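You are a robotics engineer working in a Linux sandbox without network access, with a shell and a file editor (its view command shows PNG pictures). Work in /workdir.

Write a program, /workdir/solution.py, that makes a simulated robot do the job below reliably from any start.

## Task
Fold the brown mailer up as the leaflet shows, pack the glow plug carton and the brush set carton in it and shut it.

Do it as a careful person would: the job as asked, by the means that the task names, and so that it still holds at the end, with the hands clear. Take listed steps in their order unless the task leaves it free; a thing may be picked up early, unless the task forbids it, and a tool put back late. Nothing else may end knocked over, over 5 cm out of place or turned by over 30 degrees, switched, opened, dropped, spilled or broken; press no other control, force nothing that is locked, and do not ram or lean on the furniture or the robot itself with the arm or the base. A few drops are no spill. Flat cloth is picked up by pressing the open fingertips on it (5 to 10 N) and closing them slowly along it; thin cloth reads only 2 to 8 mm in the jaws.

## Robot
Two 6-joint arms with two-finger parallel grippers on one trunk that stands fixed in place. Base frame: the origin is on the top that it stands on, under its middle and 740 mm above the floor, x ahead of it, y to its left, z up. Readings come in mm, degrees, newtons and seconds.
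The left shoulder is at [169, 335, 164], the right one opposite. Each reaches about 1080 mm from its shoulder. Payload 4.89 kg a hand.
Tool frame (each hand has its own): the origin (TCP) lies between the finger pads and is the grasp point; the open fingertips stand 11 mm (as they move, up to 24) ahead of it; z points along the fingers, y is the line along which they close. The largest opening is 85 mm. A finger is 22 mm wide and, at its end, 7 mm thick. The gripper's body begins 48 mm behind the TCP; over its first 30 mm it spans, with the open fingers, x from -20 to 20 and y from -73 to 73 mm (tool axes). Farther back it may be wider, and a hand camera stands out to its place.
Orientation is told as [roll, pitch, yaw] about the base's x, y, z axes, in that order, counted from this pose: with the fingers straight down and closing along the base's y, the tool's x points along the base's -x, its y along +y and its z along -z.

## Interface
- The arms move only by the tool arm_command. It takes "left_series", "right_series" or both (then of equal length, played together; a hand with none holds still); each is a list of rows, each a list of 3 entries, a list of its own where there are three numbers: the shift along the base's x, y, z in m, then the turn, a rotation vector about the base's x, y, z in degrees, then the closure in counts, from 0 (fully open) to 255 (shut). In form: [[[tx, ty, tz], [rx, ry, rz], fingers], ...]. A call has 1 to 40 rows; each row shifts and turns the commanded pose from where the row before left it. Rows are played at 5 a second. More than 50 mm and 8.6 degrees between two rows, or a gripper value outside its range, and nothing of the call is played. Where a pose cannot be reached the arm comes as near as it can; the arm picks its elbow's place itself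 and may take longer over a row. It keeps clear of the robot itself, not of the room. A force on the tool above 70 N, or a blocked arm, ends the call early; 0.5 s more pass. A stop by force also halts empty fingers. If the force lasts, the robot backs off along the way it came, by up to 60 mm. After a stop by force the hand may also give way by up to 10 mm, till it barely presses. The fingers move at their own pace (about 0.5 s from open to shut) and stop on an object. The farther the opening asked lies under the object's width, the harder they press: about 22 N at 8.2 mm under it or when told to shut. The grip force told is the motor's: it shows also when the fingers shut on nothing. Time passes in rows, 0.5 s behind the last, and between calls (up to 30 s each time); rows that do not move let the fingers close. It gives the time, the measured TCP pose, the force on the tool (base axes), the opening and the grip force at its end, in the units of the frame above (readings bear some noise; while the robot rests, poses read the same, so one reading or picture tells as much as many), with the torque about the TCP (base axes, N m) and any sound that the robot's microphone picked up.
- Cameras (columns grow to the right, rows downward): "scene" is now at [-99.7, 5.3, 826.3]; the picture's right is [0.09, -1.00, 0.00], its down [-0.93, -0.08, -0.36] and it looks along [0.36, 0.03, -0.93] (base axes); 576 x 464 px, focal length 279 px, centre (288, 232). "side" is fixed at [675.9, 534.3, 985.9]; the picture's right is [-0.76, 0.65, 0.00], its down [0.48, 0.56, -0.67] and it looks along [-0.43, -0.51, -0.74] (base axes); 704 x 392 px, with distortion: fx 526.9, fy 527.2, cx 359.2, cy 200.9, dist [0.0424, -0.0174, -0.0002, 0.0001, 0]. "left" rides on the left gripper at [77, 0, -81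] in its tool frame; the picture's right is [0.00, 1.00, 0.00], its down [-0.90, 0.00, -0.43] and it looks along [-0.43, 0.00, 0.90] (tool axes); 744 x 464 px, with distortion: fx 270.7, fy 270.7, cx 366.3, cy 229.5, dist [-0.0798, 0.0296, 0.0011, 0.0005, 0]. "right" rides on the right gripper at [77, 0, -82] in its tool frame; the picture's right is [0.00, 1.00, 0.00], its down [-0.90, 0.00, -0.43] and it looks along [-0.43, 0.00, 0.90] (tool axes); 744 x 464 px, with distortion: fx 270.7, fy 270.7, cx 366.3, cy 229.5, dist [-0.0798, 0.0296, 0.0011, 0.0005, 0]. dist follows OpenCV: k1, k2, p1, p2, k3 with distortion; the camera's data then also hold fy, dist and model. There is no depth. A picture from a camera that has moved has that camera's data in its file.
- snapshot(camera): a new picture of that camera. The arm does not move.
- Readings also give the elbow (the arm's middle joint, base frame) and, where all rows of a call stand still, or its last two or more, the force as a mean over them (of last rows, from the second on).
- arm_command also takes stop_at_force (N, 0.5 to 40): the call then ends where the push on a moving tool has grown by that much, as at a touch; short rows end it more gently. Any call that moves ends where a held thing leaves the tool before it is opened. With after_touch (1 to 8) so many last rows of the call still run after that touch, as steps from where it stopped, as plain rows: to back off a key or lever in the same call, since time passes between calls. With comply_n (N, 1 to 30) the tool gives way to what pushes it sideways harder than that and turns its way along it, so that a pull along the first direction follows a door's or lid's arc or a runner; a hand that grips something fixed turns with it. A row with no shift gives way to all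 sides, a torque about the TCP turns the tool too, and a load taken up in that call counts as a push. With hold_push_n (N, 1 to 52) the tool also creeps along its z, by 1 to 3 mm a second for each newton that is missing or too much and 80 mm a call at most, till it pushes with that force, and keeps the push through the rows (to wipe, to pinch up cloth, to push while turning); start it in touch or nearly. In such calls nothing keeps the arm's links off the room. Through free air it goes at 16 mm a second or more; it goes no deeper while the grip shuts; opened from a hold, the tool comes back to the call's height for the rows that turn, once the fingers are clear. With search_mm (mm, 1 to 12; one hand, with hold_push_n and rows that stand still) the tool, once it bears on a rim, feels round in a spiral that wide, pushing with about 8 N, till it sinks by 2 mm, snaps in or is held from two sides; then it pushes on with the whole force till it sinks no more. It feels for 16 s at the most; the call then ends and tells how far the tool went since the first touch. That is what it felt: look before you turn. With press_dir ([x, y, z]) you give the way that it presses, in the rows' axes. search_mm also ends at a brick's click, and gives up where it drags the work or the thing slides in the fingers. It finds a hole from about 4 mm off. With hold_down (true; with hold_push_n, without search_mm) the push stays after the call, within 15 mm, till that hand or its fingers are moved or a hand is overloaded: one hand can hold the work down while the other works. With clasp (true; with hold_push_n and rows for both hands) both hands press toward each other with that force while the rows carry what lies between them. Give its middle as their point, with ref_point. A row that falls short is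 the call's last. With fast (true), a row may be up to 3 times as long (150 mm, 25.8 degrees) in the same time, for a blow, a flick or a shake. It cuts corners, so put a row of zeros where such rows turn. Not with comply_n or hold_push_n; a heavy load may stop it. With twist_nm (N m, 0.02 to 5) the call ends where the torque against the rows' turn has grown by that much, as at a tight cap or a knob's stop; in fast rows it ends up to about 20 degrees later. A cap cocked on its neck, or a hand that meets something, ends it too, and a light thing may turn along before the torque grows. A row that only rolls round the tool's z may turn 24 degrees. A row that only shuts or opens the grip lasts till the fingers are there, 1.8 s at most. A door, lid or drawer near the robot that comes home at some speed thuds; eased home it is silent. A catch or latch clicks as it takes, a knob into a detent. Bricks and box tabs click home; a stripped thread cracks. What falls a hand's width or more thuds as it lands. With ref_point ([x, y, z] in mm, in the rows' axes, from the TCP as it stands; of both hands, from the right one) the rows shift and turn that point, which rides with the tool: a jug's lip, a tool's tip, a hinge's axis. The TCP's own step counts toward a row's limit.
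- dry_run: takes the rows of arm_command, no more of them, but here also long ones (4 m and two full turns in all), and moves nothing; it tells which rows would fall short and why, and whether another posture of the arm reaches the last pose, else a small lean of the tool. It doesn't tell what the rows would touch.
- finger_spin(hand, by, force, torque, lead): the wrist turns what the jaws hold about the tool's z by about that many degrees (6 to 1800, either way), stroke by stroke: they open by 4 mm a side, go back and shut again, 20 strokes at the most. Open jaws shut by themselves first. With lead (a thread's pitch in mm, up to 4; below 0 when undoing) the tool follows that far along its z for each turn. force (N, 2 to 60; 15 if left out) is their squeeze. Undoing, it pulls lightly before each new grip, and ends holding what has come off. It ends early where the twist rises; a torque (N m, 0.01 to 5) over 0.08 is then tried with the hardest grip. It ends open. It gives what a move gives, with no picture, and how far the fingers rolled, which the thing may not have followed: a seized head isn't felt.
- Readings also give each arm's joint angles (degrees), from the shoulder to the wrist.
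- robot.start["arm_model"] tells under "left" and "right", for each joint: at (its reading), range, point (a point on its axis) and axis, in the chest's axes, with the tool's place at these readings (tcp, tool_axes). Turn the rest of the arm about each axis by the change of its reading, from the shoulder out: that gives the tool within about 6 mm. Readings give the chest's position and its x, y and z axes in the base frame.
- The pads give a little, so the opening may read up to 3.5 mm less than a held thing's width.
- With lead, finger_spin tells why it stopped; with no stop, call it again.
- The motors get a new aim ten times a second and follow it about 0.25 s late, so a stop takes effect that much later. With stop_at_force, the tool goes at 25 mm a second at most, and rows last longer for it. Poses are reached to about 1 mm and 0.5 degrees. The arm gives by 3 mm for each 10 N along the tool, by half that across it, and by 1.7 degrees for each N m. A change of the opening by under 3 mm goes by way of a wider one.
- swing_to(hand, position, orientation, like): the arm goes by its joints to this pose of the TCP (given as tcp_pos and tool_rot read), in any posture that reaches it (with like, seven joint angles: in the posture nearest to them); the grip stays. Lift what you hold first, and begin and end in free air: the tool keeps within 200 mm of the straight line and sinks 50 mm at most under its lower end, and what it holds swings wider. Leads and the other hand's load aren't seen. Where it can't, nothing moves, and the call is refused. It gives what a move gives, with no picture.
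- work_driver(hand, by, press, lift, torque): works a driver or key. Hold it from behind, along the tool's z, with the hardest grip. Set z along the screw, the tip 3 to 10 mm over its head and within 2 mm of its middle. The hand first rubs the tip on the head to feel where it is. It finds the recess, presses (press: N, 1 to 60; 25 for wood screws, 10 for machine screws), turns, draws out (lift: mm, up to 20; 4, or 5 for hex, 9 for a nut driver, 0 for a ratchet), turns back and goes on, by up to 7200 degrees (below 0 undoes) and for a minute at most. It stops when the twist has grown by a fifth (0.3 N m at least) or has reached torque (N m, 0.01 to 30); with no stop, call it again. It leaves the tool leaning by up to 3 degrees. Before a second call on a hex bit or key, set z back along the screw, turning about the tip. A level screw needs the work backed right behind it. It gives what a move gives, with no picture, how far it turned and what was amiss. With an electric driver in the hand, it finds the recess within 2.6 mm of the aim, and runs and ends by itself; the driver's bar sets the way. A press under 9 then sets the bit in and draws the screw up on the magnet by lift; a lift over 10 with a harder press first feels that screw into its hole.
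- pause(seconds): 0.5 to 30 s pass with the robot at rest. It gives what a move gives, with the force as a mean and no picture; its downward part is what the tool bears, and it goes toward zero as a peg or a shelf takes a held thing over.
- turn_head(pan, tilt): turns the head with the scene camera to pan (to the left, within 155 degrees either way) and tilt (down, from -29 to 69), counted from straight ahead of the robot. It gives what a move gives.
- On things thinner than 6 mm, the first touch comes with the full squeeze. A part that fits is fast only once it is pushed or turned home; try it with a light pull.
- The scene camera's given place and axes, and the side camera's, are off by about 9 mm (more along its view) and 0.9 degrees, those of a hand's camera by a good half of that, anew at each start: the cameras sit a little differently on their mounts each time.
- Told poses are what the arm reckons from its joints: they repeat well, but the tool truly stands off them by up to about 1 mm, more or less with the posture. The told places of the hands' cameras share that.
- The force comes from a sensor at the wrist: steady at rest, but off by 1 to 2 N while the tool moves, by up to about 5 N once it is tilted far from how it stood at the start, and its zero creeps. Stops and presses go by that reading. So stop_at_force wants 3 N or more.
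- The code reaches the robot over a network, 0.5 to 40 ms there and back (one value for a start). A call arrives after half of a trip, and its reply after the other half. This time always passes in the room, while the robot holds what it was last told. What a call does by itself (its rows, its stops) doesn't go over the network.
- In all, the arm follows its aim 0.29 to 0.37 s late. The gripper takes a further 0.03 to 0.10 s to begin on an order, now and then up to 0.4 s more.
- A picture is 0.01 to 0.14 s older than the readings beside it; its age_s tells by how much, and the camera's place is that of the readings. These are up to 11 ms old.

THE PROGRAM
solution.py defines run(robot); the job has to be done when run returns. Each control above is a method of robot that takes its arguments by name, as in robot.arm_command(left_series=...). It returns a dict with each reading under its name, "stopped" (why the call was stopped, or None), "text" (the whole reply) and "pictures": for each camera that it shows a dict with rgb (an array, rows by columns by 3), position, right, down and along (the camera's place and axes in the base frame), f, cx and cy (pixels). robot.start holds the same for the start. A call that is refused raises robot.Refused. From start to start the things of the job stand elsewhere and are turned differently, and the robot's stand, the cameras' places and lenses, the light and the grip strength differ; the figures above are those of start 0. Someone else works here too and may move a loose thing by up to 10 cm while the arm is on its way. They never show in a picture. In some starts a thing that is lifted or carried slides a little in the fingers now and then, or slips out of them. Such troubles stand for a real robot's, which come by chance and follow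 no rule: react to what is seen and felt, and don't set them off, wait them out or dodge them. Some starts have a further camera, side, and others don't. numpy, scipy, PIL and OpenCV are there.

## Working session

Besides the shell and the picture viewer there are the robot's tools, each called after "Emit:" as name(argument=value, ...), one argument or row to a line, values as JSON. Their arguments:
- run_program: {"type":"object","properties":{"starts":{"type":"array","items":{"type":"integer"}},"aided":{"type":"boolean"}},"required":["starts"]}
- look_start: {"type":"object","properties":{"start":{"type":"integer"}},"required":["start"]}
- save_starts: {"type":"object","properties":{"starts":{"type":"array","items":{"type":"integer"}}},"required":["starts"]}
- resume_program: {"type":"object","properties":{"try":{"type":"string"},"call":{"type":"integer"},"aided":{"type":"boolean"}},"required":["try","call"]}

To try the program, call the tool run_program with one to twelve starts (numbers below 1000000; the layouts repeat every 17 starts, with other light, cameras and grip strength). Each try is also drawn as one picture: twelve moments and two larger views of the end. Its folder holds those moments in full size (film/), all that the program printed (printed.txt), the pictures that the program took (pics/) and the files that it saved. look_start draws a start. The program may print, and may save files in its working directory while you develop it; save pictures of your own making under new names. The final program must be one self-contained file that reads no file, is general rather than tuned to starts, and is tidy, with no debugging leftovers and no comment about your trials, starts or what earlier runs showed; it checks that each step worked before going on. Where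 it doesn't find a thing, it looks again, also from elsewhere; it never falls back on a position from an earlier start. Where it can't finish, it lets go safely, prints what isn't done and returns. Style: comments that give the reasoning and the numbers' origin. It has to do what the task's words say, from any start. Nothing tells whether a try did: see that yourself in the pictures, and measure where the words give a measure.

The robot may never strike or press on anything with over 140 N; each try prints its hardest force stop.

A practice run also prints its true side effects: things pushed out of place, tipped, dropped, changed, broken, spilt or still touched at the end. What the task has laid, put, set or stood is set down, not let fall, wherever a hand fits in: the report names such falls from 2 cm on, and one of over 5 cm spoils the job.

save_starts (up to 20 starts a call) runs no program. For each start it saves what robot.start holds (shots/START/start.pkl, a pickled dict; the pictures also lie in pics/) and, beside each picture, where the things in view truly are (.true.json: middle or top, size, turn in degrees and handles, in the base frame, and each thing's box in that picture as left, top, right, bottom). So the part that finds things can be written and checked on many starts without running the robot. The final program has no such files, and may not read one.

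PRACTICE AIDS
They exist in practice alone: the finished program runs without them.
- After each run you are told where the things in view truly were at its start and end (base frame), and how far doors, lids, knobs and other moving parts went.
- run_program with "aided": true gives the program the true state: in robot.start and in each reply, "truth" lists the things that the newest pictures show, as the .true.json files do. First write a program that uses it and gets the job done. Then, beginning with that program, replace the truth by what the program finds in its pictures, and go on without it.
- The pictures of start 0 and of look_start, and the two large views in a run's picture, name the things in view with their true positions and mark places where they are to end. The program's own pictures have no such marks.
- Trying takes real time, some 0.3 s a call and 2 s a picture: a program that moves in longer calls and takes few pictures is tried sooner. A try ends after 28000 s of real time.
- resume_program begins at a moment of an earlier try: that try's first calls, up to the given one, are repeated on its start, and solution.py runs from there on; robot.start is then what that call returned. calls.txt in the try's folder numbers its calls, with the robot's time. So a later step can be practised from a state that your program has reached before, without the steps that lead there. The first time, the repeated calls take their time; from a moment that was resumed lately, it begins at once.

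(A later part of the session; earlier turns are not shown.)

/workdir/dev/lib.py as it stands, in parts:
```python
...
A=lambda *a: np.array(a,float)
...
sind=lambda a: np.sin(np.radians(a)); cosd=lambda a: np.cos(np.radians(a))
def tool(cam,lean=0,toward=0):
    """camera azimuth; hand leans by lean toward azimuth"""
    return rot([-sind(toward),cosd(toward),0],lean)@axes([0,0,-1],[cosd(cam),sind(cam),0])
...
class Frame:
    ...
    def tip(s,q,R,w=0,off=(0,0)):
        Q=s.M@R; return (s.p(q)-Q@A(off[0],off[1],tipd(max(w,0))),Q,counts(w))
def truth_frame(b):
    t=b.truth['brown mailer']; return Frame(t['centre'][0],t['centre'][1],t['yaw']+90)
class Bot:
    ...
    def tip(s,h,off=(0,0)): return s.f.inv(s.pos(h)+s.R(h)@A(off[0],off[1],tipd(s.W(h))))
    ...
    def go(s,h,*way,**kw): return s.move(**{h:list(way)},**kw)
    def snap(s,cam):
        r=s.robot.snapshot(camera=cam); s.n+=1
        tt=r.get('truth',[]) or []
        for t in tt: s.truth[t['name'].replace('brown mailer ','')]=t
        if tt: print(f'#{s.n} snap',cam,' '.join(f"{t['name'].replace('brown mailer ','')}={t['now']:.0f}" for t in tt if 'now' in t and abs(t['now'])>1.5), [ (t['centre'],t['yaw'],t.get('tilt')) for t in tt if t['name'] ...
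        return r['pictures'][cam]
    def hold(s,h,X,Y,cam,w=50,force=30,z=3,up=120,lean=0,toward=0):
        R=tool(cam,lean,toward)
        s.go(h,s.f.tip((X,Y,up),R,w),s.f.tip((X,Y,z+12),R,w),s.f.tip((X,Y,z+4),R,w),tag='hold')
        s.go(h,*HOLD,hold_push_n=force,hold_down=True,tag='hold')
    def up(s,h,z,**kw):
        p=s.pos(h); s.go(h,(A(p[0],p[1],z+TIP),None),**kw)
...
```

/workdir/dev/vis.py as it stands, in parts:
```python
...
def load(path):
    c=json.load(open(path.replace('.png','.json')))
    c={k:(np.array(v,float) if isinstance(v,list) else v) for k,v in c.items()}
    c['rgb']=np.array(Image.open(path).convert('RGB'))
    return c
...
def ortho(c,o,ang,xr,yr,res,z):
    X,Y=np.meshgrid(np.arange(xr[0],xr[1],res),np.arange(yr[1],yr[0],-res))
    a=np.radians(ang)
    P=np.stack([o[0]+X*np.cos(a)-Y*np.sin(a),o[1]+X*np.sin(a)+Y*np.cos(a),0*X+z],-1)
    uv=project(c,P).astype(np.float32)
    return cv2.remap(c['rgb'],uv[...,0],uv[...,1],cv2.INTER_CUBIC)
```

```bash
cd /workdir; ls; cat dev/lib.py; cat dev/vis.py; cat solution.py; ls runs runs/012_start12 runs/012_start12/pics
```

```text
dev
pics
runs
shots
solution.py
start0
import numpy as np, time
from scipy.spatial.transform import Rotation as Rot
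np.set_printoptions(precision=1,suppress=True,linewidth=200)
R0=np.diag([-1.,1,-1])
A=lambda *a: np.array(a,float)
def unit(v): v=np.asarray(v,float); return v/np.linalg.norm(v)
def rpy2R(r): return Rot.from_euler('xyz',r,degrees=True).as_matrix()@R0
def R2rpy(R): return Rot.from_matrix(R@R0).as_euler('xyz',degrees=True)
def rot(ax,deg): return Rot.from_rotvec(unit(ax)*deg,degrees=True).as_matrix()
def axes(z,x):
    z=unit(z); x=np.asarray(x,float); x=unit(x-z*(x@z)); return np.stack([x,np.cross(z,x),z],1)
sind=lambda a: np.sin(np.radians(a)); cosd=lambda a: np.cos(np.radians(a))
def tool(cam,lean=0,toward=0):
    """camera azimuth; hand leans by lean toward azimuth"""
    return rot([-sind(toward),cosd(toward),0],lean)@axes([0,0,-1],[cosd(cam),sind(cam),0])
def tipd(w): return np.sqrt(57.15**2-(w/2-5.6)**2)-33.25
def counts(w): return int(round(np.clip(255*(1-w/85.2),0,255)))
H=('left','right'); TIP=23.6
HOLD=[(None,None)]*3
class Frame:
    def __init__(s,x,y,ang): s.o=A(x,y,0); s.ang=ang; s.M=rot([0,0,1],ang)
    def p(s,*q): return s.o+s.M@(A(*q) if len(q)==3 else np.asarray(q[0],float))
    def inv(s,P): return s.M.T@(np.asarray(P,float)-s.o)
    def tip(s,q,R,w=0,off=(0,0)):
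        Q=s.M@R; return (s.p(q)-Q@A(off[0],off[1],tipd(max(w,0))),Q,counts(w))
def truth_frame(b):
    t=b.truth['brown mailer']; return Frame(t['centre'][0],t['centre'][1],t['yaw']+90)
class Bot:
    def __init__(s,robot):
        s.robot=robot; s.r=robot.start; s.cmd={}; s.g={}; s.verbose=True; s.n=0; s.t0=time.time(); s.f=Frame(0,0,0)
        s.truth={}; s.upd(); s.log=open('log.txt','w')
        for h in H:
            s.sync(h); s.g[h]=255 if s.r[h+'_gripper_width']<3 else counts(s.r[h+'_gripper_width'])
    def upd(s):
        for t in s.r.get('truth',[]) or []: s.truth[t['name'].replace('brown mailer ','')]=t
    def pos(s,h): return np.array(s.r[h+'_tcp_pos'],float)
    def R(s,h): return rpy2R(s.r[h+'_tool_rot'])
    def F(s,h): return np.array(s.r[h+'_force'],float)
    def W(s,h): return s.r[h+'_gripper_width']
    def sync(s,h): s.cmd[h]=(s.pos(h),s.R(h))
    def tip(s,h,off=(0,0)): return s.f.inv(s.pos(h)+s.R(h)@A(off[0],off[1],tipd(s.W(h))))
    def rows(s,h,way,v,w):
        p,R=s.cmd[h]; g=s.g[h]; out=[]
        for wp in way:
            q,Q=wp[0],wp[1]; 
            if q is None: q=p
            if Q is None: Q=R
            g2=wp[2] if len(wp)>2 and wp[2] is not None else g
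            d=np.asarray(q,float)-p; rv=Rot.from_matrix(Q@R.T).as_rotvec(degrees=True)
            if np.linalg.norm(rv)>100:
                j6=s.r[h+'_joint angles'][6]; sg=1 if h=='left' else -1
                if abs(j6+sg*rv[2])>172: rv=rv*(1-360/np.linalg.norm(rv))
            n=int(max(1,np.ceil(np.linalg.norm(d)/v-1e-6),np.ceil(np.linalg.norm(rv)/w-1e-6)))
            for i in range(n): out.append([list(map(float,d/n/1000)),list(map(float,rv/n)),int(g2)])
            p,R,g=np.asarray(q,float),Q,g2
        return out,(p,R),g
    def move(s,left=None,right=None,v=45,w=8.4,tag='',keep=False,show=False,**kw):
        ways=[(h,way) for h,way in (('left',left),('right',right)) if way]
        if not keep:
            for h,_ in ways: s.sync(h)
        plan={h:s.rows(h,way,v,w) for h,way in ways}
        n=max(len(p[0]) for p in plan.values())
        for h,(rows,_,g) in plan.items(): rows+= [[[0,0,0],[0,0,0],int(g)]]*(n-len(rows))
        for i in range(0,n,40):
            s.r=s.robot.arm_command(**{h+'_series':p[0][i:i+40] for h,p in plan.items()},**kw); s.n+=1
            if s.r['stopped']: break
        s.upd()
        for h,(_,c,g) in plan.items():
            s.cmd[h]=c; s.g[h]=g
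            err=s.f.M.T@(s.pos(h)-c[0]); ex=s.extra()
            line=f"#{s.n} {s.r['time']:.0f}s/{time.time()-s.t0:.0f} {tag} {h[0]} tip{s.tip(h)} e{err} F{s.f.M.T@s.F(h)} w{s.W(h)} j{np.array(s.r[h+'_joint angles']).round().astype(int)[[0,1,3,4,5,6]]} {ex}"
            print(line,file=s.log,flush=True)
            if show or (ex and 'touch' not in ex): print(line)
            if s.r['stopped'] or 'hold_push_n' in kw: s.sync(h)
        return s.r
    def extra(s):
        return ' | '.join(l.replace('the force on the tool changed by as much as was asked; the commanded pose now lies on the row\'s line, as far along as the tool got','touch') for l in s.r['text'].split('\n') if not l.startswith(('time','left_','right_','chest','head pan','left joints','right joints','truth')))[:300]
    def go(s,h,*way,**kw): return s.move(**{h:list(way)},**kw)
    def snap(s,cam):
        r=s.robot.snapshot(camera=cam); s.n+=1
        tt=r.get('truth',[]) or []
        for t in tt: s.truth[t['name'].replace('brown mailer ','')]=t
        if tt: print(f'#{s.n} snap',cam,' '.join(f"{t['name'].replace('brown mailer ','')}={t['now']:.0f}" for t in tt if 'now' in t and abs(t['now'])>1.5), [ (t['centre'],t['yaw'],t.get('tilt')) for t in tt if t['name']=='brown mailer'])
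        return r['pictures'][cam]
    def hold(s,h,X,Y,cam,w=50,force=30,z=3,up=120,lean=0,toward=0):
        R=tool(cam,lean,toward)
        s.go(h,s.f.tip((X,Y,up),R,w),s.f.tip((X,Y,z+12),R,w),s.f.tip((X,Y,z+4),R,w),tag='hold')
        s.go(h,*HOLD,hold_push_n=force,hold_down=True,tag='hold')
    def up(s,h,z,**kw):
        p=s.pos(h); s.go(h,(A(p[0],p[1],z+TIP),None),**kw)
    def lift(s,h,hinge,axis,edge,normal,cam,preload,top,up=100):
        """friction lift: finger back against edge point; normal points out of the edge"""
        f=s.f; R=tool(cam); n=unit(normal); edge=A(*edge); hinge=A(*hinge)
        off=tuple((R.T@-n)[:2]*A(11,7))
        T=lambda q: f.tip(q,R,0,off)
        Z=A(0,0,1)
        s.go(h,T(edge+5*n+up*Z),T(edge+5*n+15*Z),T(edge+5*n+5*Z),tag='over')
        s.go(h,T(edge+5*n-4*Z),stop_at_force=3,v=2,tag='table')
        z0=s.tip(h)[2]
        s.go(h,T(edge+4*n+(z0+1)*Z),tag='hover')
        s.go(h,T(edge-6*n+(z0+1)*Z),stop_at_force=3,v=1.5,tag='edge',show=True)
        e=s.tip(h,off); d=(e-edge)@n; print('edge off',d,'z0',z0)
        q=edge+(d-preload)*n+(z0+1)*Z
        s.go(h,T(q),v=3,tag='preload',show=True)
        s.go(h,*[T(hinge+rot(axis,a)@(q-hinge)) for a in [1.5,3,5,7,10,13,16]+list(range(20,top+1,4))],keep=True,tag='lift',show=True)
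        return T
import numpy as np, json, cv2
from PIL import Image
def load(path):
    c=json.load(open(path.replace('.png','.json')))
    c={k:(np.array(v,float) if isinstance(v,list) else v) for k,v in c.items()}
    c['rgb']=np.array(Image.open(path).convert('RGB'))
    return c
def project(c,P):
    d=np.asarray(P,float)-c['position']
    z=d@c['along']; x=d@c['right']/z; y=d@c['down']/z
    if 'dist' in c:
        k1,k2,p1,p2,k3=c['dist']; r2=x*x+y*y; s=1+k1*r2+k2*r2*r2+k3*r2**3
        x,y=x*s+2*p1*x*y+p2*(r2+2*x*x), y*s+p1*(r2+2*y*y)+2*p2*x*y
    return np.stack([c['cx']+c['f']*x,c['cy']+c.get('fy',c['f'])*y],-1)
def ortho(c,o,ang,xr,yr,res,z):
    X,Y=np.meshgrid(np.arange(xr[0],xr[1],res),np.arange(yr[1],yr[0],-res))
    a=np.radians(ang)
    P=np.stack([o[0]+X*np.cos(a)-Y*np.sin(a),o[1]+X*np.sin(a)+Y*np.cos(a),0*X+z],-1)
    uv=project(c,P).astype(np.float32)
    return cv2.remap(c['rgb'],uv[...,0],uv[...,1],cv2.INTER_CUBIC)
import sys; sys.path.insert(0,'/workdir/dev')
from lib import *
def run(robot):
    b=Bot(robot); f=b.f=truth_frame(b)
    b.go('left',f.tip((90,0,230),tool(180,20,0),85))
    b.snap('left')
    b.go('left',f.tip((200,60,150),tool(90,15,-90),85))
    b.snap('left')
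    b.hold('left',33,-25,180)
    T=b.lift('right',(54,0,1.5),(0,-1,0),(211.5,-95,0),(cosd(18),-sind(18),0),-108,4,60)
    b.snap('side')
    e=b.tip('right')
    b.go('right',T(e+A(10,-15,15)),T(e+A(20,-90,20)),v=10,tag='release',show=True)
    b.snap('right')
runs:
002_start10
003_start10
004_start2
005_start1
006_start1
007_start1
008_start1
009_start1
010_start1
011_start1
012_start12

runs/012_start12:
calls.txt
film
film.png
log.txt
pics
printed.txt
solution.py

runs/012_start12/pics:
000_left.json
000_left.png
000_right.json
000_right.png
000_scene.json
000_scene.png
000_side.json
000_side.png
002_left.json
002_left.png
005_left.json
005_left.png
017_side.json
017_side.png
019_right.json
019_right.png
```

View /workdir/runs/012_start12/pics/002_left.png

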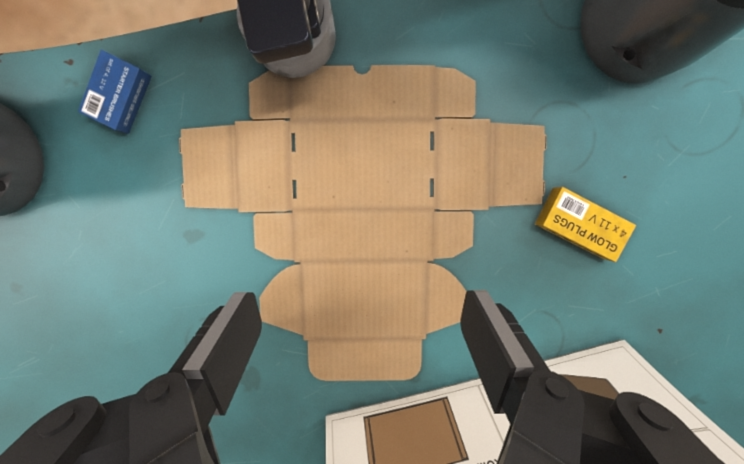

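View /workdir/runs/012_start12/pics/017_side.png

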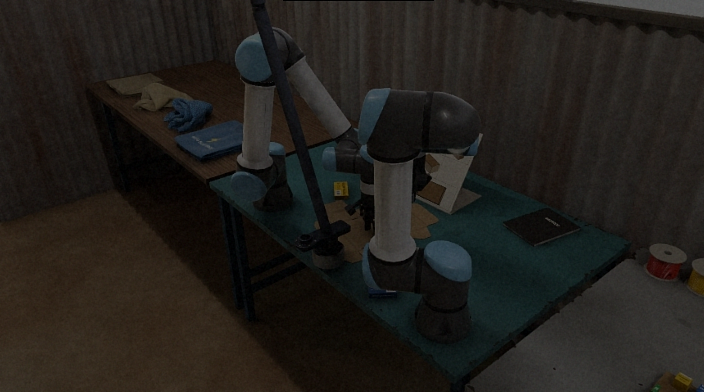

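```bash
cd /workdir; cat runs/012_start12/printed.txt | head -20; python3 -c "
import sys; sys.path.insert(0,'dev')
from vis import *
import json
t=json.load(open('shots/12/pics/000_scene.true.json'))
print(json.dumps(t)[:5000])
"
```

```text
#2 snap left  [([168.0, 50.0, 2.0], -101.0, 0)]
#4 snap left  [([168.0, 50.0, 2.0], -101.0, 0)]
#10 19s/34 edge r tip[216.4 -96.7   3.4] e[ 4.  -1.5  1.7] F[-1.3  0.6  2.9] w0.0 j[ 30  12 130 142  90 -31] stopped in row 6 (right hand): touch
edge off -1.7905771145056113 z0 0.675027472534108
#11 20s/37 preload r tip[214.8 -95.6   3.2] e[ 2.  -0.2  1.5] F[ 4.4 -2.7  7.2] w0.0 j[ 31  12 130 143  90 -30] 
#12 24s/45 lift r tip[136.5 -95.8 131.2] e[-0.  -0.4 -2. ] F[ 0.3 -0.3 -0.2] w0.0 j[ 39  -7 126 119  90 -22] 
#13 snap side  [([169.0, 50.0, 2.0], -101.0, 0)]
#14 27s/52 release r tip[ 163.7 -187.8  151.5] e[0.5 0.2 0.3] F[-0.3  0.1 -0.3] w0.0 j[ 25 -20 132 112  90 -36] 
#15 snap right  [([169.0, 50.0, 2.0], -101.0, 0)]
{"time_s": 0.0, "things": [{"name": "brown mailer", "centre": [168.0, 50.0, 2.0], "size": [181.0, 108.0, 3.0], "yaw": -101.0, "tilt": 0, "foot_top_z": [0.0, 3.0], "box": [246, 208, 307, 251]}, {"name": "glow plug carton", "centre": [295.0, 311.0, 9.0], "size": [110.0, 52.0, 18.0], "yaw": -126.0, "tilt": 0, "foot_top_z": [0.0, 18.0], "box": [187, 175, 221, 205]}, {"name": "brown mailer inside", "top": [172.0, 50.0, 3.0], "size": [137.0, 81.0], "yaw": -101.0}, {"name": "brush set carton", "centre": [22.0, -226.0, 10.0], "size": [78.0, 48.0, 19.0], "yaw": -38.0, "tilt": 0, "foot_top_z": [0.0, 19.0], "box": [349, 263, 375, 292]}, {"name": "leaflet", "centre": [571.0, 148.0, 133.0], "size": [420.0, 193.0, 265.0], "yaw": -87.0, "tilt": 0, "foot_top_z": [0.0, 265.0], "box": [178, 49, 322, 149]}, {"name": "pen pot", "centre":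 [710.0, 500.0, 49.0], "size": [80.0, 80.0, 98.0], "yaw": -90.0, "tilt": 0, "foot_top_z": [0.0, 98.0], "box": [157, 65, 184, 103]}, {"name": "brown mailer tuck flap", "centre": [416.0, 2.0, 2.0], "handles": [[437.0, -2.0, 2.0]], "moves": "turns", "axis": [-0.19, -0.98, 0.0], "pivot": [388.0, 8.0, 2.0], "now": -0.0, "shut_open": [90.0, 0.0], "box": [273, 155, 316, 176]}, {"name": "brown mailer lid", "centre": [337.0, 18.0, 2.0], "moves": "turns", "axis": [-0.19, -0.98, 0.0], "pivot": [285.0, 28.0, 2.0], "now": -0.0, "shut_open": [90.0, 0.0], "box": [264, 167, 315, 202]}, {"name": "brown mailer right lid wing", "centre": [317.0, -84.0, 2.0], "handles": [[323.0, -109.0, 2.0]], "moves": "turns", "axis": [-0.98, 0.19, 0.0], "pivot": [320.0, -60.0, 2.0], "now": 0.0, "shut_open": [90.0, 0.0], "box": [309, 178, 329, 202]}, {"name": "brown mailer left lid wing", "centre": [356.0, 119.0, 2.0], "handles": [[371.0, 141.0, 2.0]], "moves": "turns", "axis": [0.98, -0.19, 0.0], "pivot": [350.0, 96.0, 2.0], "now": 0.0, "shut_open": [90.0, 0.0], "box": [252, 168, 271, 192]}, {"name": "brown mailer left inner wall", "centre": [206.0, 241.0, 2.0], "handles": [[210.0, 265.0, 2.0]], "moves": "turns", "axis": [0.98, -0.19, 0.0], "pivot": [199.0, 210.0, 2.0], "now": 0.0, "shut_open": [90.0, 0.0], "box": [209, 201, 235, 232]}, {"name": "notebook", "centre": [660.0, -320.0, 7.0], "size": [155.0, 210.0, 13.0], "yaw": -102.0, "tilt": 0, "foot_top_z": [0.0, 13.0], "box": [357, 89, 405, 141]}]}
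```

```bash
cd /workdir; python3 -c "
import sys; sys.path.insert(0,'dev')
from vis import *
c=load('runs/012_start12/pics/005_left.png')
im=ortho(c,(168,50),-11,(40,300),(-20,170),0.25,3)
for X in range(40,300,20):
    cv2.line(im,(int((X-40)*4),0),(int((X-40)*4),10),(255,255,255),1); cv2.putText(im,str(X),(int((X-40)*4),22),0,0.4,(255,255,255))
for Y in range(-20,170,20):
    cv2.line(im,(0,int((170-Y)*4)),(10,int((170-Y)*4)),(255,255,255),1); cv2.putText(im,str(Y),(12,int((170-Y)*4)),0,0.4,(255,255,255))
Image.fromarray(im).save('pics/wing.png')
"
```

```text
(no output)
```

View /workdir/pics/wing.png

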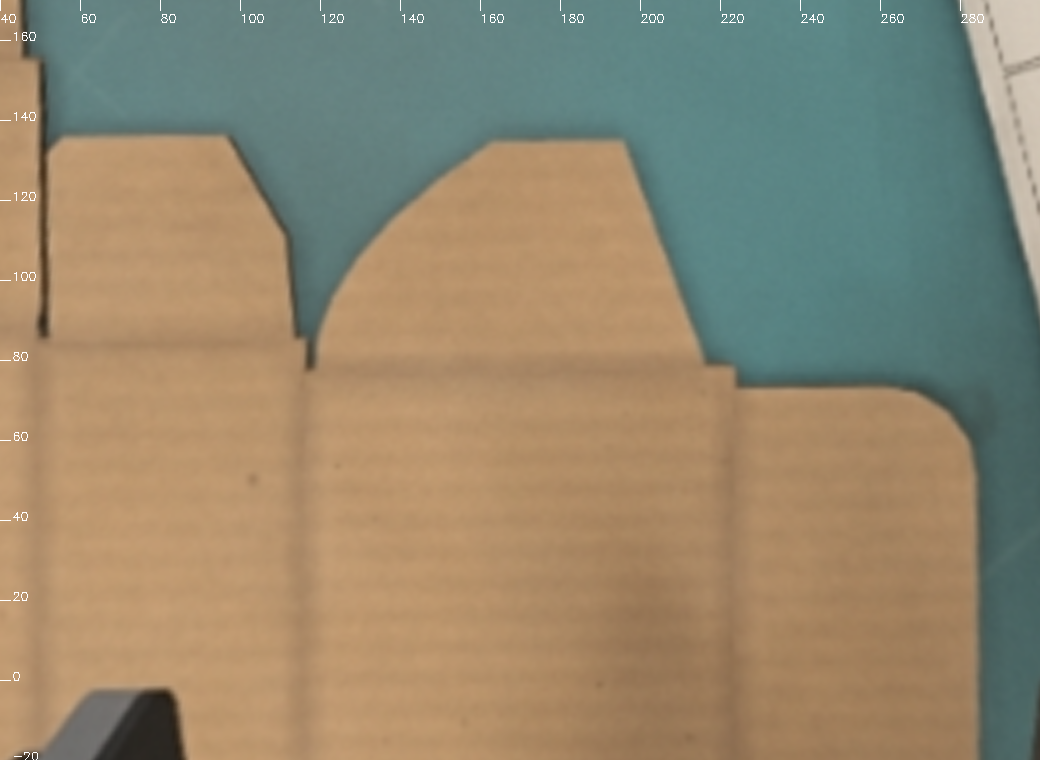

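```bash
cd /workdir; cat > dev/plan_view.py <<'E'
import json,glob,numpy as np,cv2
from PIL import Image
half=[(-119,0),(-119,87),(-116.5,87),(-115,113),(-101,137.5),(-57.5,137.5),(-55.5,137.5),(-55.5,155.5),(-51.5,162),(-49,226),(49,226),(51.5,162),(55.5,155.5),(55.5,137.5),(101,137.5),(115,113),(117,87),(122,80),(125,95),(136,114),(165,135),(198,135),(217,80),(224,80),(224,74.5),(270,74.5),(282,60),(282,0)]
out=np.array(half+[(x,-y) for x,y in half[::-1]])
def things(s):
    d={}
    for f in glob.glob(f'shots/{s}/pics/*.true.json'):
        for t in json.load(open(f))['things']: d[t['name']]=t
    return d
def R(a): a=np.radians(a); return np.array([[np.cos(a),-np.sin(a)],[np.sin(a),np.cos(a)]])
if __name__=='__main__':
  tiles=[]
  for s in [2,3,7,9,10,12,14,0,1,4,5,6,8,11,13,15,16]:
    im=np.full((330,400,3),255,np.uint8)
    P=lambda p: np.stack([200-p[...,1]/3,230-p[...,0]/3],-1).round().astype(np.int32)
    for x in range(-200,700,100): cv2.line(im,tuple(P(np.array([x,600.]))),tuple(P(np.array([x,-600.]))),(230,230,230))
    for n,t in things(s).items():
        if 'size' not in t or 'centre' not in t: continue
        c=np.array(t['centre'][:2])
        if n=='brown mailer': cv2.polylines(im,[P(c+out@R(t['yaw']+90).T)],True,(160,100,30),1)
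        else:
            q=np.array([(1,1),(1,-1),(-1,-1),(-1,1)])*np.array(t['size'][:2])/2
            col=(220,180,0) if 'glow' in n else (0,0,255) if 'brush set' in n else (0,0,0)
            cv2.polylines(im,[P(c+q@R(t['yaw']).T)],True,col,1)
            if col==(0,0,0): cv2.putText(im,n[:9],tuple(P(c)-[20,0]),0,0.35,col)
    for c,r in (((0,0),45),((60,420),75),((60,-420),75)): cv2.circle(im,tuple(P(np.array(c,float))),r//3,(255,0,0))
    cv2.putText(im,str(s),(5,20),0,0.7,(0,0,0)); cv2.rectangle(im,(0,0),(399,329),(0,0,0))
    tiles.append(im)
  tiles+= [tiles[0]*0]*3
  Image.fromarray(np.vstack([np.hstack(tiles[i:i+5]) for i in range(0,20,5)])).save('pics/plans.png')
E
python3 dev/plan_view.py
```

```text
(no output)
```

View /workdir/pics/plans.png

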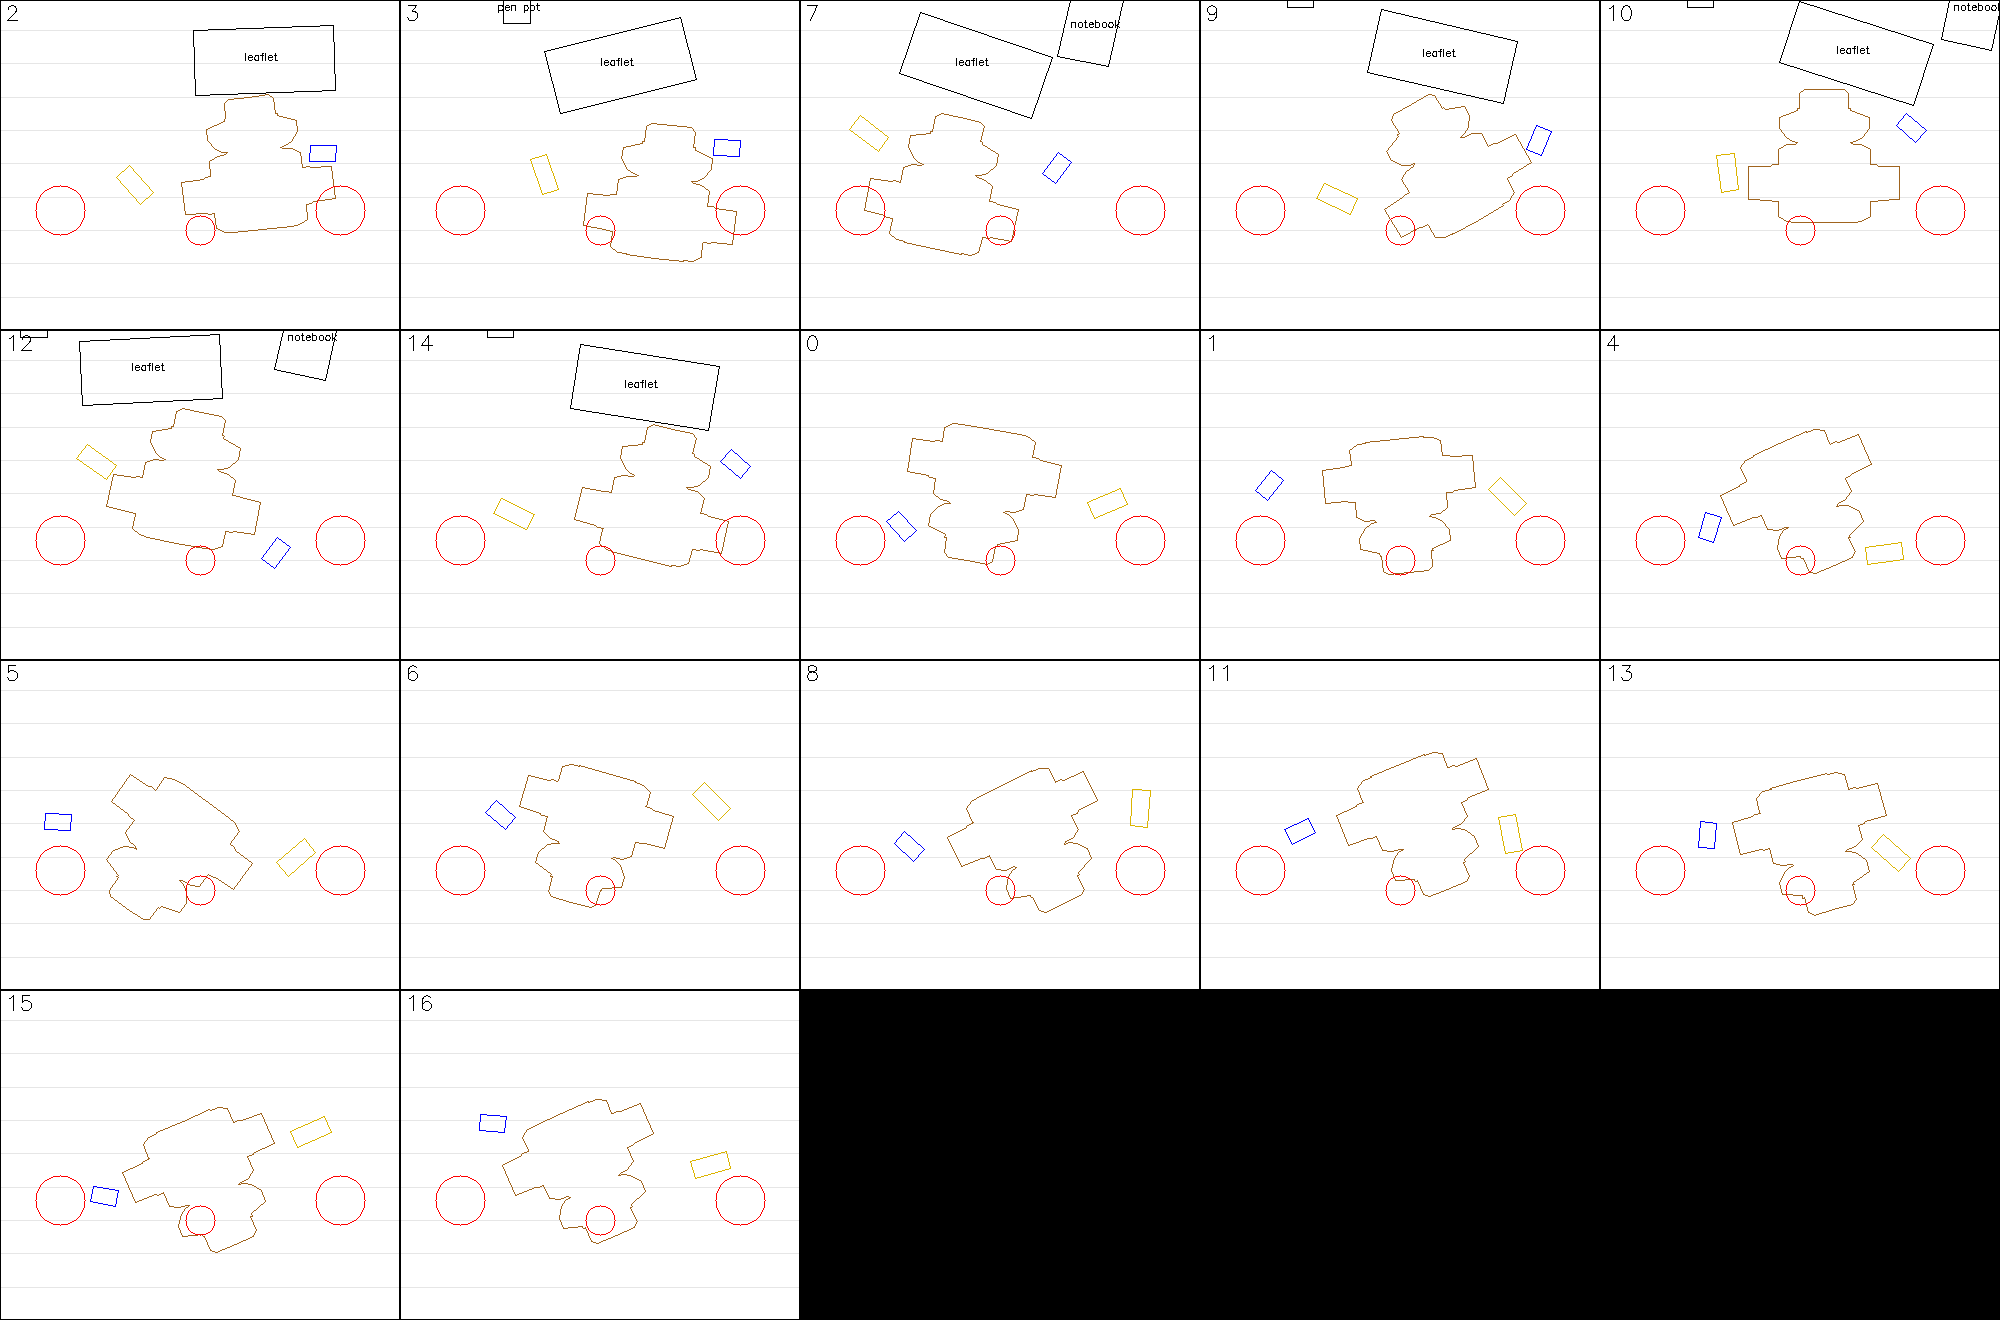

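```bash
cd /workdir; cat >> dev/lib.py <<'E'

Z=A(0,0,1)
class Fold:
    """panel of length L that lies from the point hinge (X,Y) along azimuth az"""
    def __init__(s,b,h,hinge,az,L,cam_out=False):
        s.b,s.h,s.L=b,h,L; s.o=A(hinge[0],hinge[1],1.5); s.e=A(cosd(az),sind(az),0)
        s.R=tool(az if cam_out else az+180); s.off=(-11 if cam_out else 11,0)
    def at(s,u,z): return s.b.f.tip(s.o+u*s.e+z*Z,s.R,0,s.off)
    def polar(s,r,a,n=0): return s.at(r*cosd(a)+n*sind(a),r*sind(a)-n*cosd(a))
    def u(s): return (s.b.tip(s.h,s.off)-s.o)@s.e
    def lift(s,preload,top,up=100,hover=0.6):
        b,h,L=s.b,s.h,s.L
        b.go(h,s.at(L+5,up),s.at(L+5,12),s.at(L+5,3),tag='over')
        b.go(h,s.at(L+5,-6),stop_at_force=3,v=2,tag='table')
        z0=b.tip(h)[2]-1.5+hover
        b.go(h,s.at(L+4,z0),tag='hover',keep=True)
        b.go(h,s.at(L-6,z0),stop_at_force=3,v=1.5,tag='edge',show=True,keep=True)
        u=s.u(); print('edge off',u-L,'z0',z0+1.5)
        b.go(h,s.at(u-preload,z0),v=3,tag='preload',show=True)
        way=[]
        for a in [1.5,3,5,7,10,13,16]+list(range(20,top+1,5)):
            k=np.clip((a-25)/25,0,1)   # the edge slides up the finger
            way.append(s.at((u-preload*(1-k))*cosd(a)-z0*sind(a)*(1-k)+1.5*k,(u-preload*(1-k))*sind(a)+z0*cosd(a)-12*k))
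        b.go(h,*way,keep=True,tag='lift',show=True)
    def release(s,top,rest):
        L=s.L; way=[s.at(L*cosd(a)+3,L*sind(a)-12) for a in np.arange(top,rest-1,-15)]
        s.b.go(s.h,*way,s.at(L*cosd(rest)+15,L*sind(rest)),s.at(L*cosd(rest)+15,L*sind(rest)+40),v=25,tag='release')
    def push(s,rest,top,back,r=None,up=None):
        b,h,L=s.b,s.h,s.L; r=r or L-15
        P=lambda a: s.at(L*cosd(a)+1.5,min(L*sind(a)-12,r)) if a<90 else s.polar(r,a,1.5)
        z=max(L*sind(rest-8)-12,4); u=L*cosd(rest-10)+8
        b.go(h,s.at(u,up or z+70),s.at(u,z),tag='behind')
        b.go(h,*[P(a) for a in np.linspace(rest,top,int((top-rest)/7)+1)],v=20,tag='push',show=True,keep=True)
        b.go(h,*[s.polar(r,a,4) for a in np.linspace(top,90,4)],s.at(L*cosd(back)+12,r),s.at(L*cosd(back)+12,L+30),v=25,tag='back',keep=True)
E
cat > solution.py <<'E'
import sys; sys.path.insert(0,'/workdir/dev')
from lib import *
def run(robot):
    b=Bot(robot); f=b.f=truth_frame(b)
    b.hold('left',145,10,180,w=60,lean=10,toward=180)
    t=Fold(b,'right',(224,0),0,58)
    t.lift(7,55); t.release(55,22)
    b.snap('right')
    b.go('right',f.tip((300,-60,100),tool(180)))
    b.up('left',40)
    b.hold('left',135,65,180,w=40,lean=10,toward=90,up=40)
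    t=Fold(b,'right',(224,-55),0,58,True)
    t.push(22,150,80)
    b.snap('right')
    b.snap('scene')
E
```

```text
(no output)
```

Emit:
run_program(
  starts=[12],
  aided=true,
)

```text
start 12: the program ran to its end; ended at 37 s after 19 calls; force stops 0; side effects: post box lid is still touched; post box left dust is still touched; picture: runs/013_start12/film.png
truly, at the start (base frame, mm): brown mailer middle [168.0, 50.0, 2.0], turned -101.0 degrees; glow plug carton middle [295.0, 311.0, 9.0], turned -126.0 degrees; brown mailer inside top [172.0, 50.0, 3.0], turned -101.0 degrees; brush set carton middle [22.0, -226.0, 10.0], turned -38.0 degrees; leaflet middle [571.0, 148.0, 133.0], turned -87.0 degrees; pen pot middle [710.0, 500.0, 49.0], turned -90.0 degrees; brown mailer tuck flap middle [416.0, 2.0, 2.0], turned to -0.0 degrees (shut 90.0, open 0.0); brown mailer lid middle [337.0, 18.0, 2.0], turned to -0.0 degrees (shut 90.0, open 0.0); brown mailer right lid wing middle [317.0, -84.0, 2.0], turned to 0.0 degrees (shut 90.0, open 0.0); brown mailer left lid wing middle [356.0, 119.0, 2.0], turned to 0.0 degrees (shut 90.0, open 0.0); brown mailer left inner wall middle [206.0, 241.0, 2.0], turned to 0.0 degrees (shut 90.0, open 0.0); notebook middle [660.0, -320.0, 7.0], turned -102.0 degrees
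truly, at the end (base frame, mm): brown mailer middle [166.0, 40.0, 2.0], turned -101.0 degrees; glow plug carton middle [295.0, 311.0, 9.0], turned -126.0 degrees; brown mailer inside top [170.0, 39.0, 3.0], turned -101.0 degrees; brush set carton middle [22.0, -226.0, 10.0], turned -38.0 degrees; brown mailer left lid wing middle [355.0, 107.0, 2.0], turned to 0.3 degrees (shut 90.0, open 0.0); brown mailer left back ear middle [272.0, 132.0, 2.0], turned to 0.3 degrees (shut 90.0, open 0.0); brown mailer lid middle [335.0, 6.0, 1.0], turned to 0.1 degrees (shut 90.0, open 0.0); brown mailer back wall middle [251.0, 22.0, 2.0], turned to -0.1 degrees (shut 90.0, open 0.0); brown mailer tuck flap middle [392.0, -6.0, 30.0], turned to 76.4 degrees (shut 90.0, open 0.0); brown mailer left outer wall middle [191.0, 161.0, 2.0], turned to 0.0 degrees (shut 90.0, open 0.0); brown mailer right lid wing middle [314.0, -96.0, 2.0], turned to 0.2 degrees (shut 90.0, open 0.0); brown mailer left wall top middle [198.0, 196.0, 2.0], turned to -0.0 degrees (shut 90.0, open 0.0); brown mailer left inner wall middle [205.0, 230.0, 2.0], turned to -0.0 degrees (shut 90.0, open 0.0); brown mailer right back ear middle [228.0, -86.0, 2.0], turned to 0.1 degrees (shut 90.0, open 0.0); brown mailer left front ear middle [105.0, 166.0, 2.0], turned to 0.0 degrees (shut 90.0, open 0.0); brown mailer front wall middle [82.0, 57.0, 2.0], turned to -0.0 degrees (shut 90.0, open 0.0)
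truly, parts that move: brown mailer tuck flap turns from 90 (shut) to 0 (open) degrees: -0 at the start, -0 to 149.7 on the way, 76.4 at the end; brown mailer lid turns from 90 (shut) to 0 (open) degrees: -0 at the start, -0 to 0.1 on the way, 0.1 at the end; brown mailer right lid wing turns from 90 (shut) to 0 (open) degrees: 0 at the start, 0 to 0.2 on the way, 0.2 at the end; brown mailer left lid wing turns from 90 (shut) to 0 (open) degrees: 0 at the start, 0 to 0.3 on the way, 0.3 at the end; brown mailer left inner wall turns from 90 (shut) to 0 (open) degrees: 0 at the start, 0 to 0 on the way, -0 at the end; brown mailer back wall turns from 90 (shut) to 0 (open) degrees: -0 at the start, -0.1 to -0 on the way, -0.1 at the end; brown mailer left back ear turns from 90 (shut) to 0 (open) degrees: 0 at the start, 0 to 0.3 on the way, 0.3 at the end; brown mailer right back ear turns from 90 (shut) to 0 (open) degrees: 0 at the start, 0 to 0.1 on the way, 0.1 at the end
#6 12s/16 edge r tip[293.8  -0.6   1.6] e[ 6.8 -0.5  0.1] F[ 1.2 -0.7  0.3] w0.0 j[ 33  26 110 136  90  44] stopped in row 5 (right hand): touch
edge off 0.8258726561263074 z0 1.4751714039514376
#7 14s/19 preload r tip[293.7  -0.5   2.3] e[ 6.5 -0.5  0.8] F[18.3 -0.6 -0.3] w0.0 j[ 33  25 111 137  91  44] 
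#8 17s/25 lift r tip[277.   -0.6  43. ] e[ 6.4 -0.6  5.3] F[15.5 -3.2  9.9] w0.0 j[ 34  20 110 131  91  45] 
#10 snap right tuck flap=15 [([168.0, 50.0, 2.0], -101.0, 0)]
#12 21s/32  l tip[147.3  10.7  24.7] e[  1.6   0.5 -20.6] F[-0.7 -0.8  1. ] w59.2 j[ 43  11 133 152  95  32] stopped in row 1 (left hand): the held thing left the tool; the commanded pose is now the measured one
#16 35s/54 push r tip[198.3 -55.3  24.9] e[-0.2 -0.4  0.6] F[1.8 0.1 3. ] w0.0 j[  36   13  125  137   90 -133] 
#18 snap right tuck flap=76 [([166.0, 40.0, 2.0], -101.0, 0)]
#19 snap scene tuck flap=76 [([166.0, 40.0, 2.0], -101.0, 0)]
```

```bash
cd /workdir; cut -c1-220 runs/013_start12/log.txt; ls runs/013_start12/pics
```

```text
#1 4s/3 hold l tip[145.2  10.2   7.1] e[ 0.1  0.3 -0. ] F[-0.2 -0.   1.2] w60.4 j[ 43  13 134 156  95  32] 
#2 6s/6 hold l tip[145.8  10.1   4.7] e[ 0.9 -0.2 -3.1] F[-6.8  1.1 23.9] w63.6 j[ 43  14 134 156  95  32] 
#3 8s/11 over r tip[298.    0.2   5. ] e[0.  0.2 0.5] F[-0.2 -0.4  0.2] w0.0 j[ 32  25 110 135  90  43] 
#4 10s/12 table r tip[298.3   0.5   0.9] e[0.3 0.4 5.4] F[-0.1 -0.9  0.5] w0.0 j[ 32  26 110 136  90  44] stopped in row 4 (right hand): touch
#5 11s/14 hover r tip[296.6  -1.1   1. ] e[-0.5 -0.9 -0.5] F[ 0.1 -0.8  0.2] w0.0 j[ 33  26 110 136  90  43] 
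#6 12s/16 edge r tip[293.8  -0.6   1.6] e[ 6.8 -0.5  0.1] F[ 1.2 -0.7  0.3] w0.0 j[ 33  26 110 136  90  44] stopped in row 5 (right hand): touch
#7 14s/19 preload r tip[293.7  -0.5   2.3] e[ 6.5 -0.5  0.8] F[18.3 -0.6 -0.3] w0.0 j[ 33  25 111 137  91  44] 
#8 17s/25 lift r tip[277.   -0.6  43. ] e[ 6.4 -0.6  5.3] F[15.5 -3.2  9.9] w0.0 j[ 34  20 110 131  91  45] 
#9 19s/28 release r tip[297.2   0.4  58.2] e[-6.2  0.4 -5.1] F[-0.1 -0.3  0.1] w0.0 j[ 32  21 107 126  89  43] 
#11 20s/31  r tip[299.9 -59.9  99.3] e[-0.2  0.1 -0.7] F[-0.1 -0.4 -0.3] w0.0 j[ 28  11 112 123  90  38] 
#12 21s/32  l tip[147.3  10.7  24.7] e[  1.6   0.5 -20.6] F[-0.7 -0.8  1. ] w59.2 j[ 43  11 133 152  95  32] stopped in row 1 (left hand): the held thing left the tool; the commanded pose is now the measured one
#13 23s/34 hold l tip[134.7  65.    7.8] e[-0.4  0.   0.8] F[-1.3 -0.2  3.7] w40.4 j[ 28   6 140 149  80  17] 
#14 25s/37 hold l tip[135.6  63.3   0.4] e[ 0.8 -1.7 -7.8] F[0.8 1.3 8.7] w42.8 j[ 28   7 140 151  80  17] 
#15 30s/45 behind r tip[299.5 -55.    5.5] e[-0.2 -0.1 -0. ] F[-0.3 -0.3  0.4] w0.0 j[  28   21  117  138   90 -141] 
#16 35s/54 push r tip[198.3 -55.3  24.9] e[-0.2 -0.4  0.6] F[1.8 0.1 3. ] w0.0 j[  36   13  125  137   90 -133] 
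#17 37s/57 back r tip[256.5 -55.9  89.5] e[-0.6 -1.  -0. ] F[-0.3 -0.2 -0.5] w0.0 j[  31    9  116  126   90 -138] 
000_left.json
000_left.png
000_right.json
000_right.png
000_scene.json
000_scene.png
000_side.json
000_side.png
013_right.json
013_right.png
024_right.json
024_right.png
025_scene.json
025_scene.png
```

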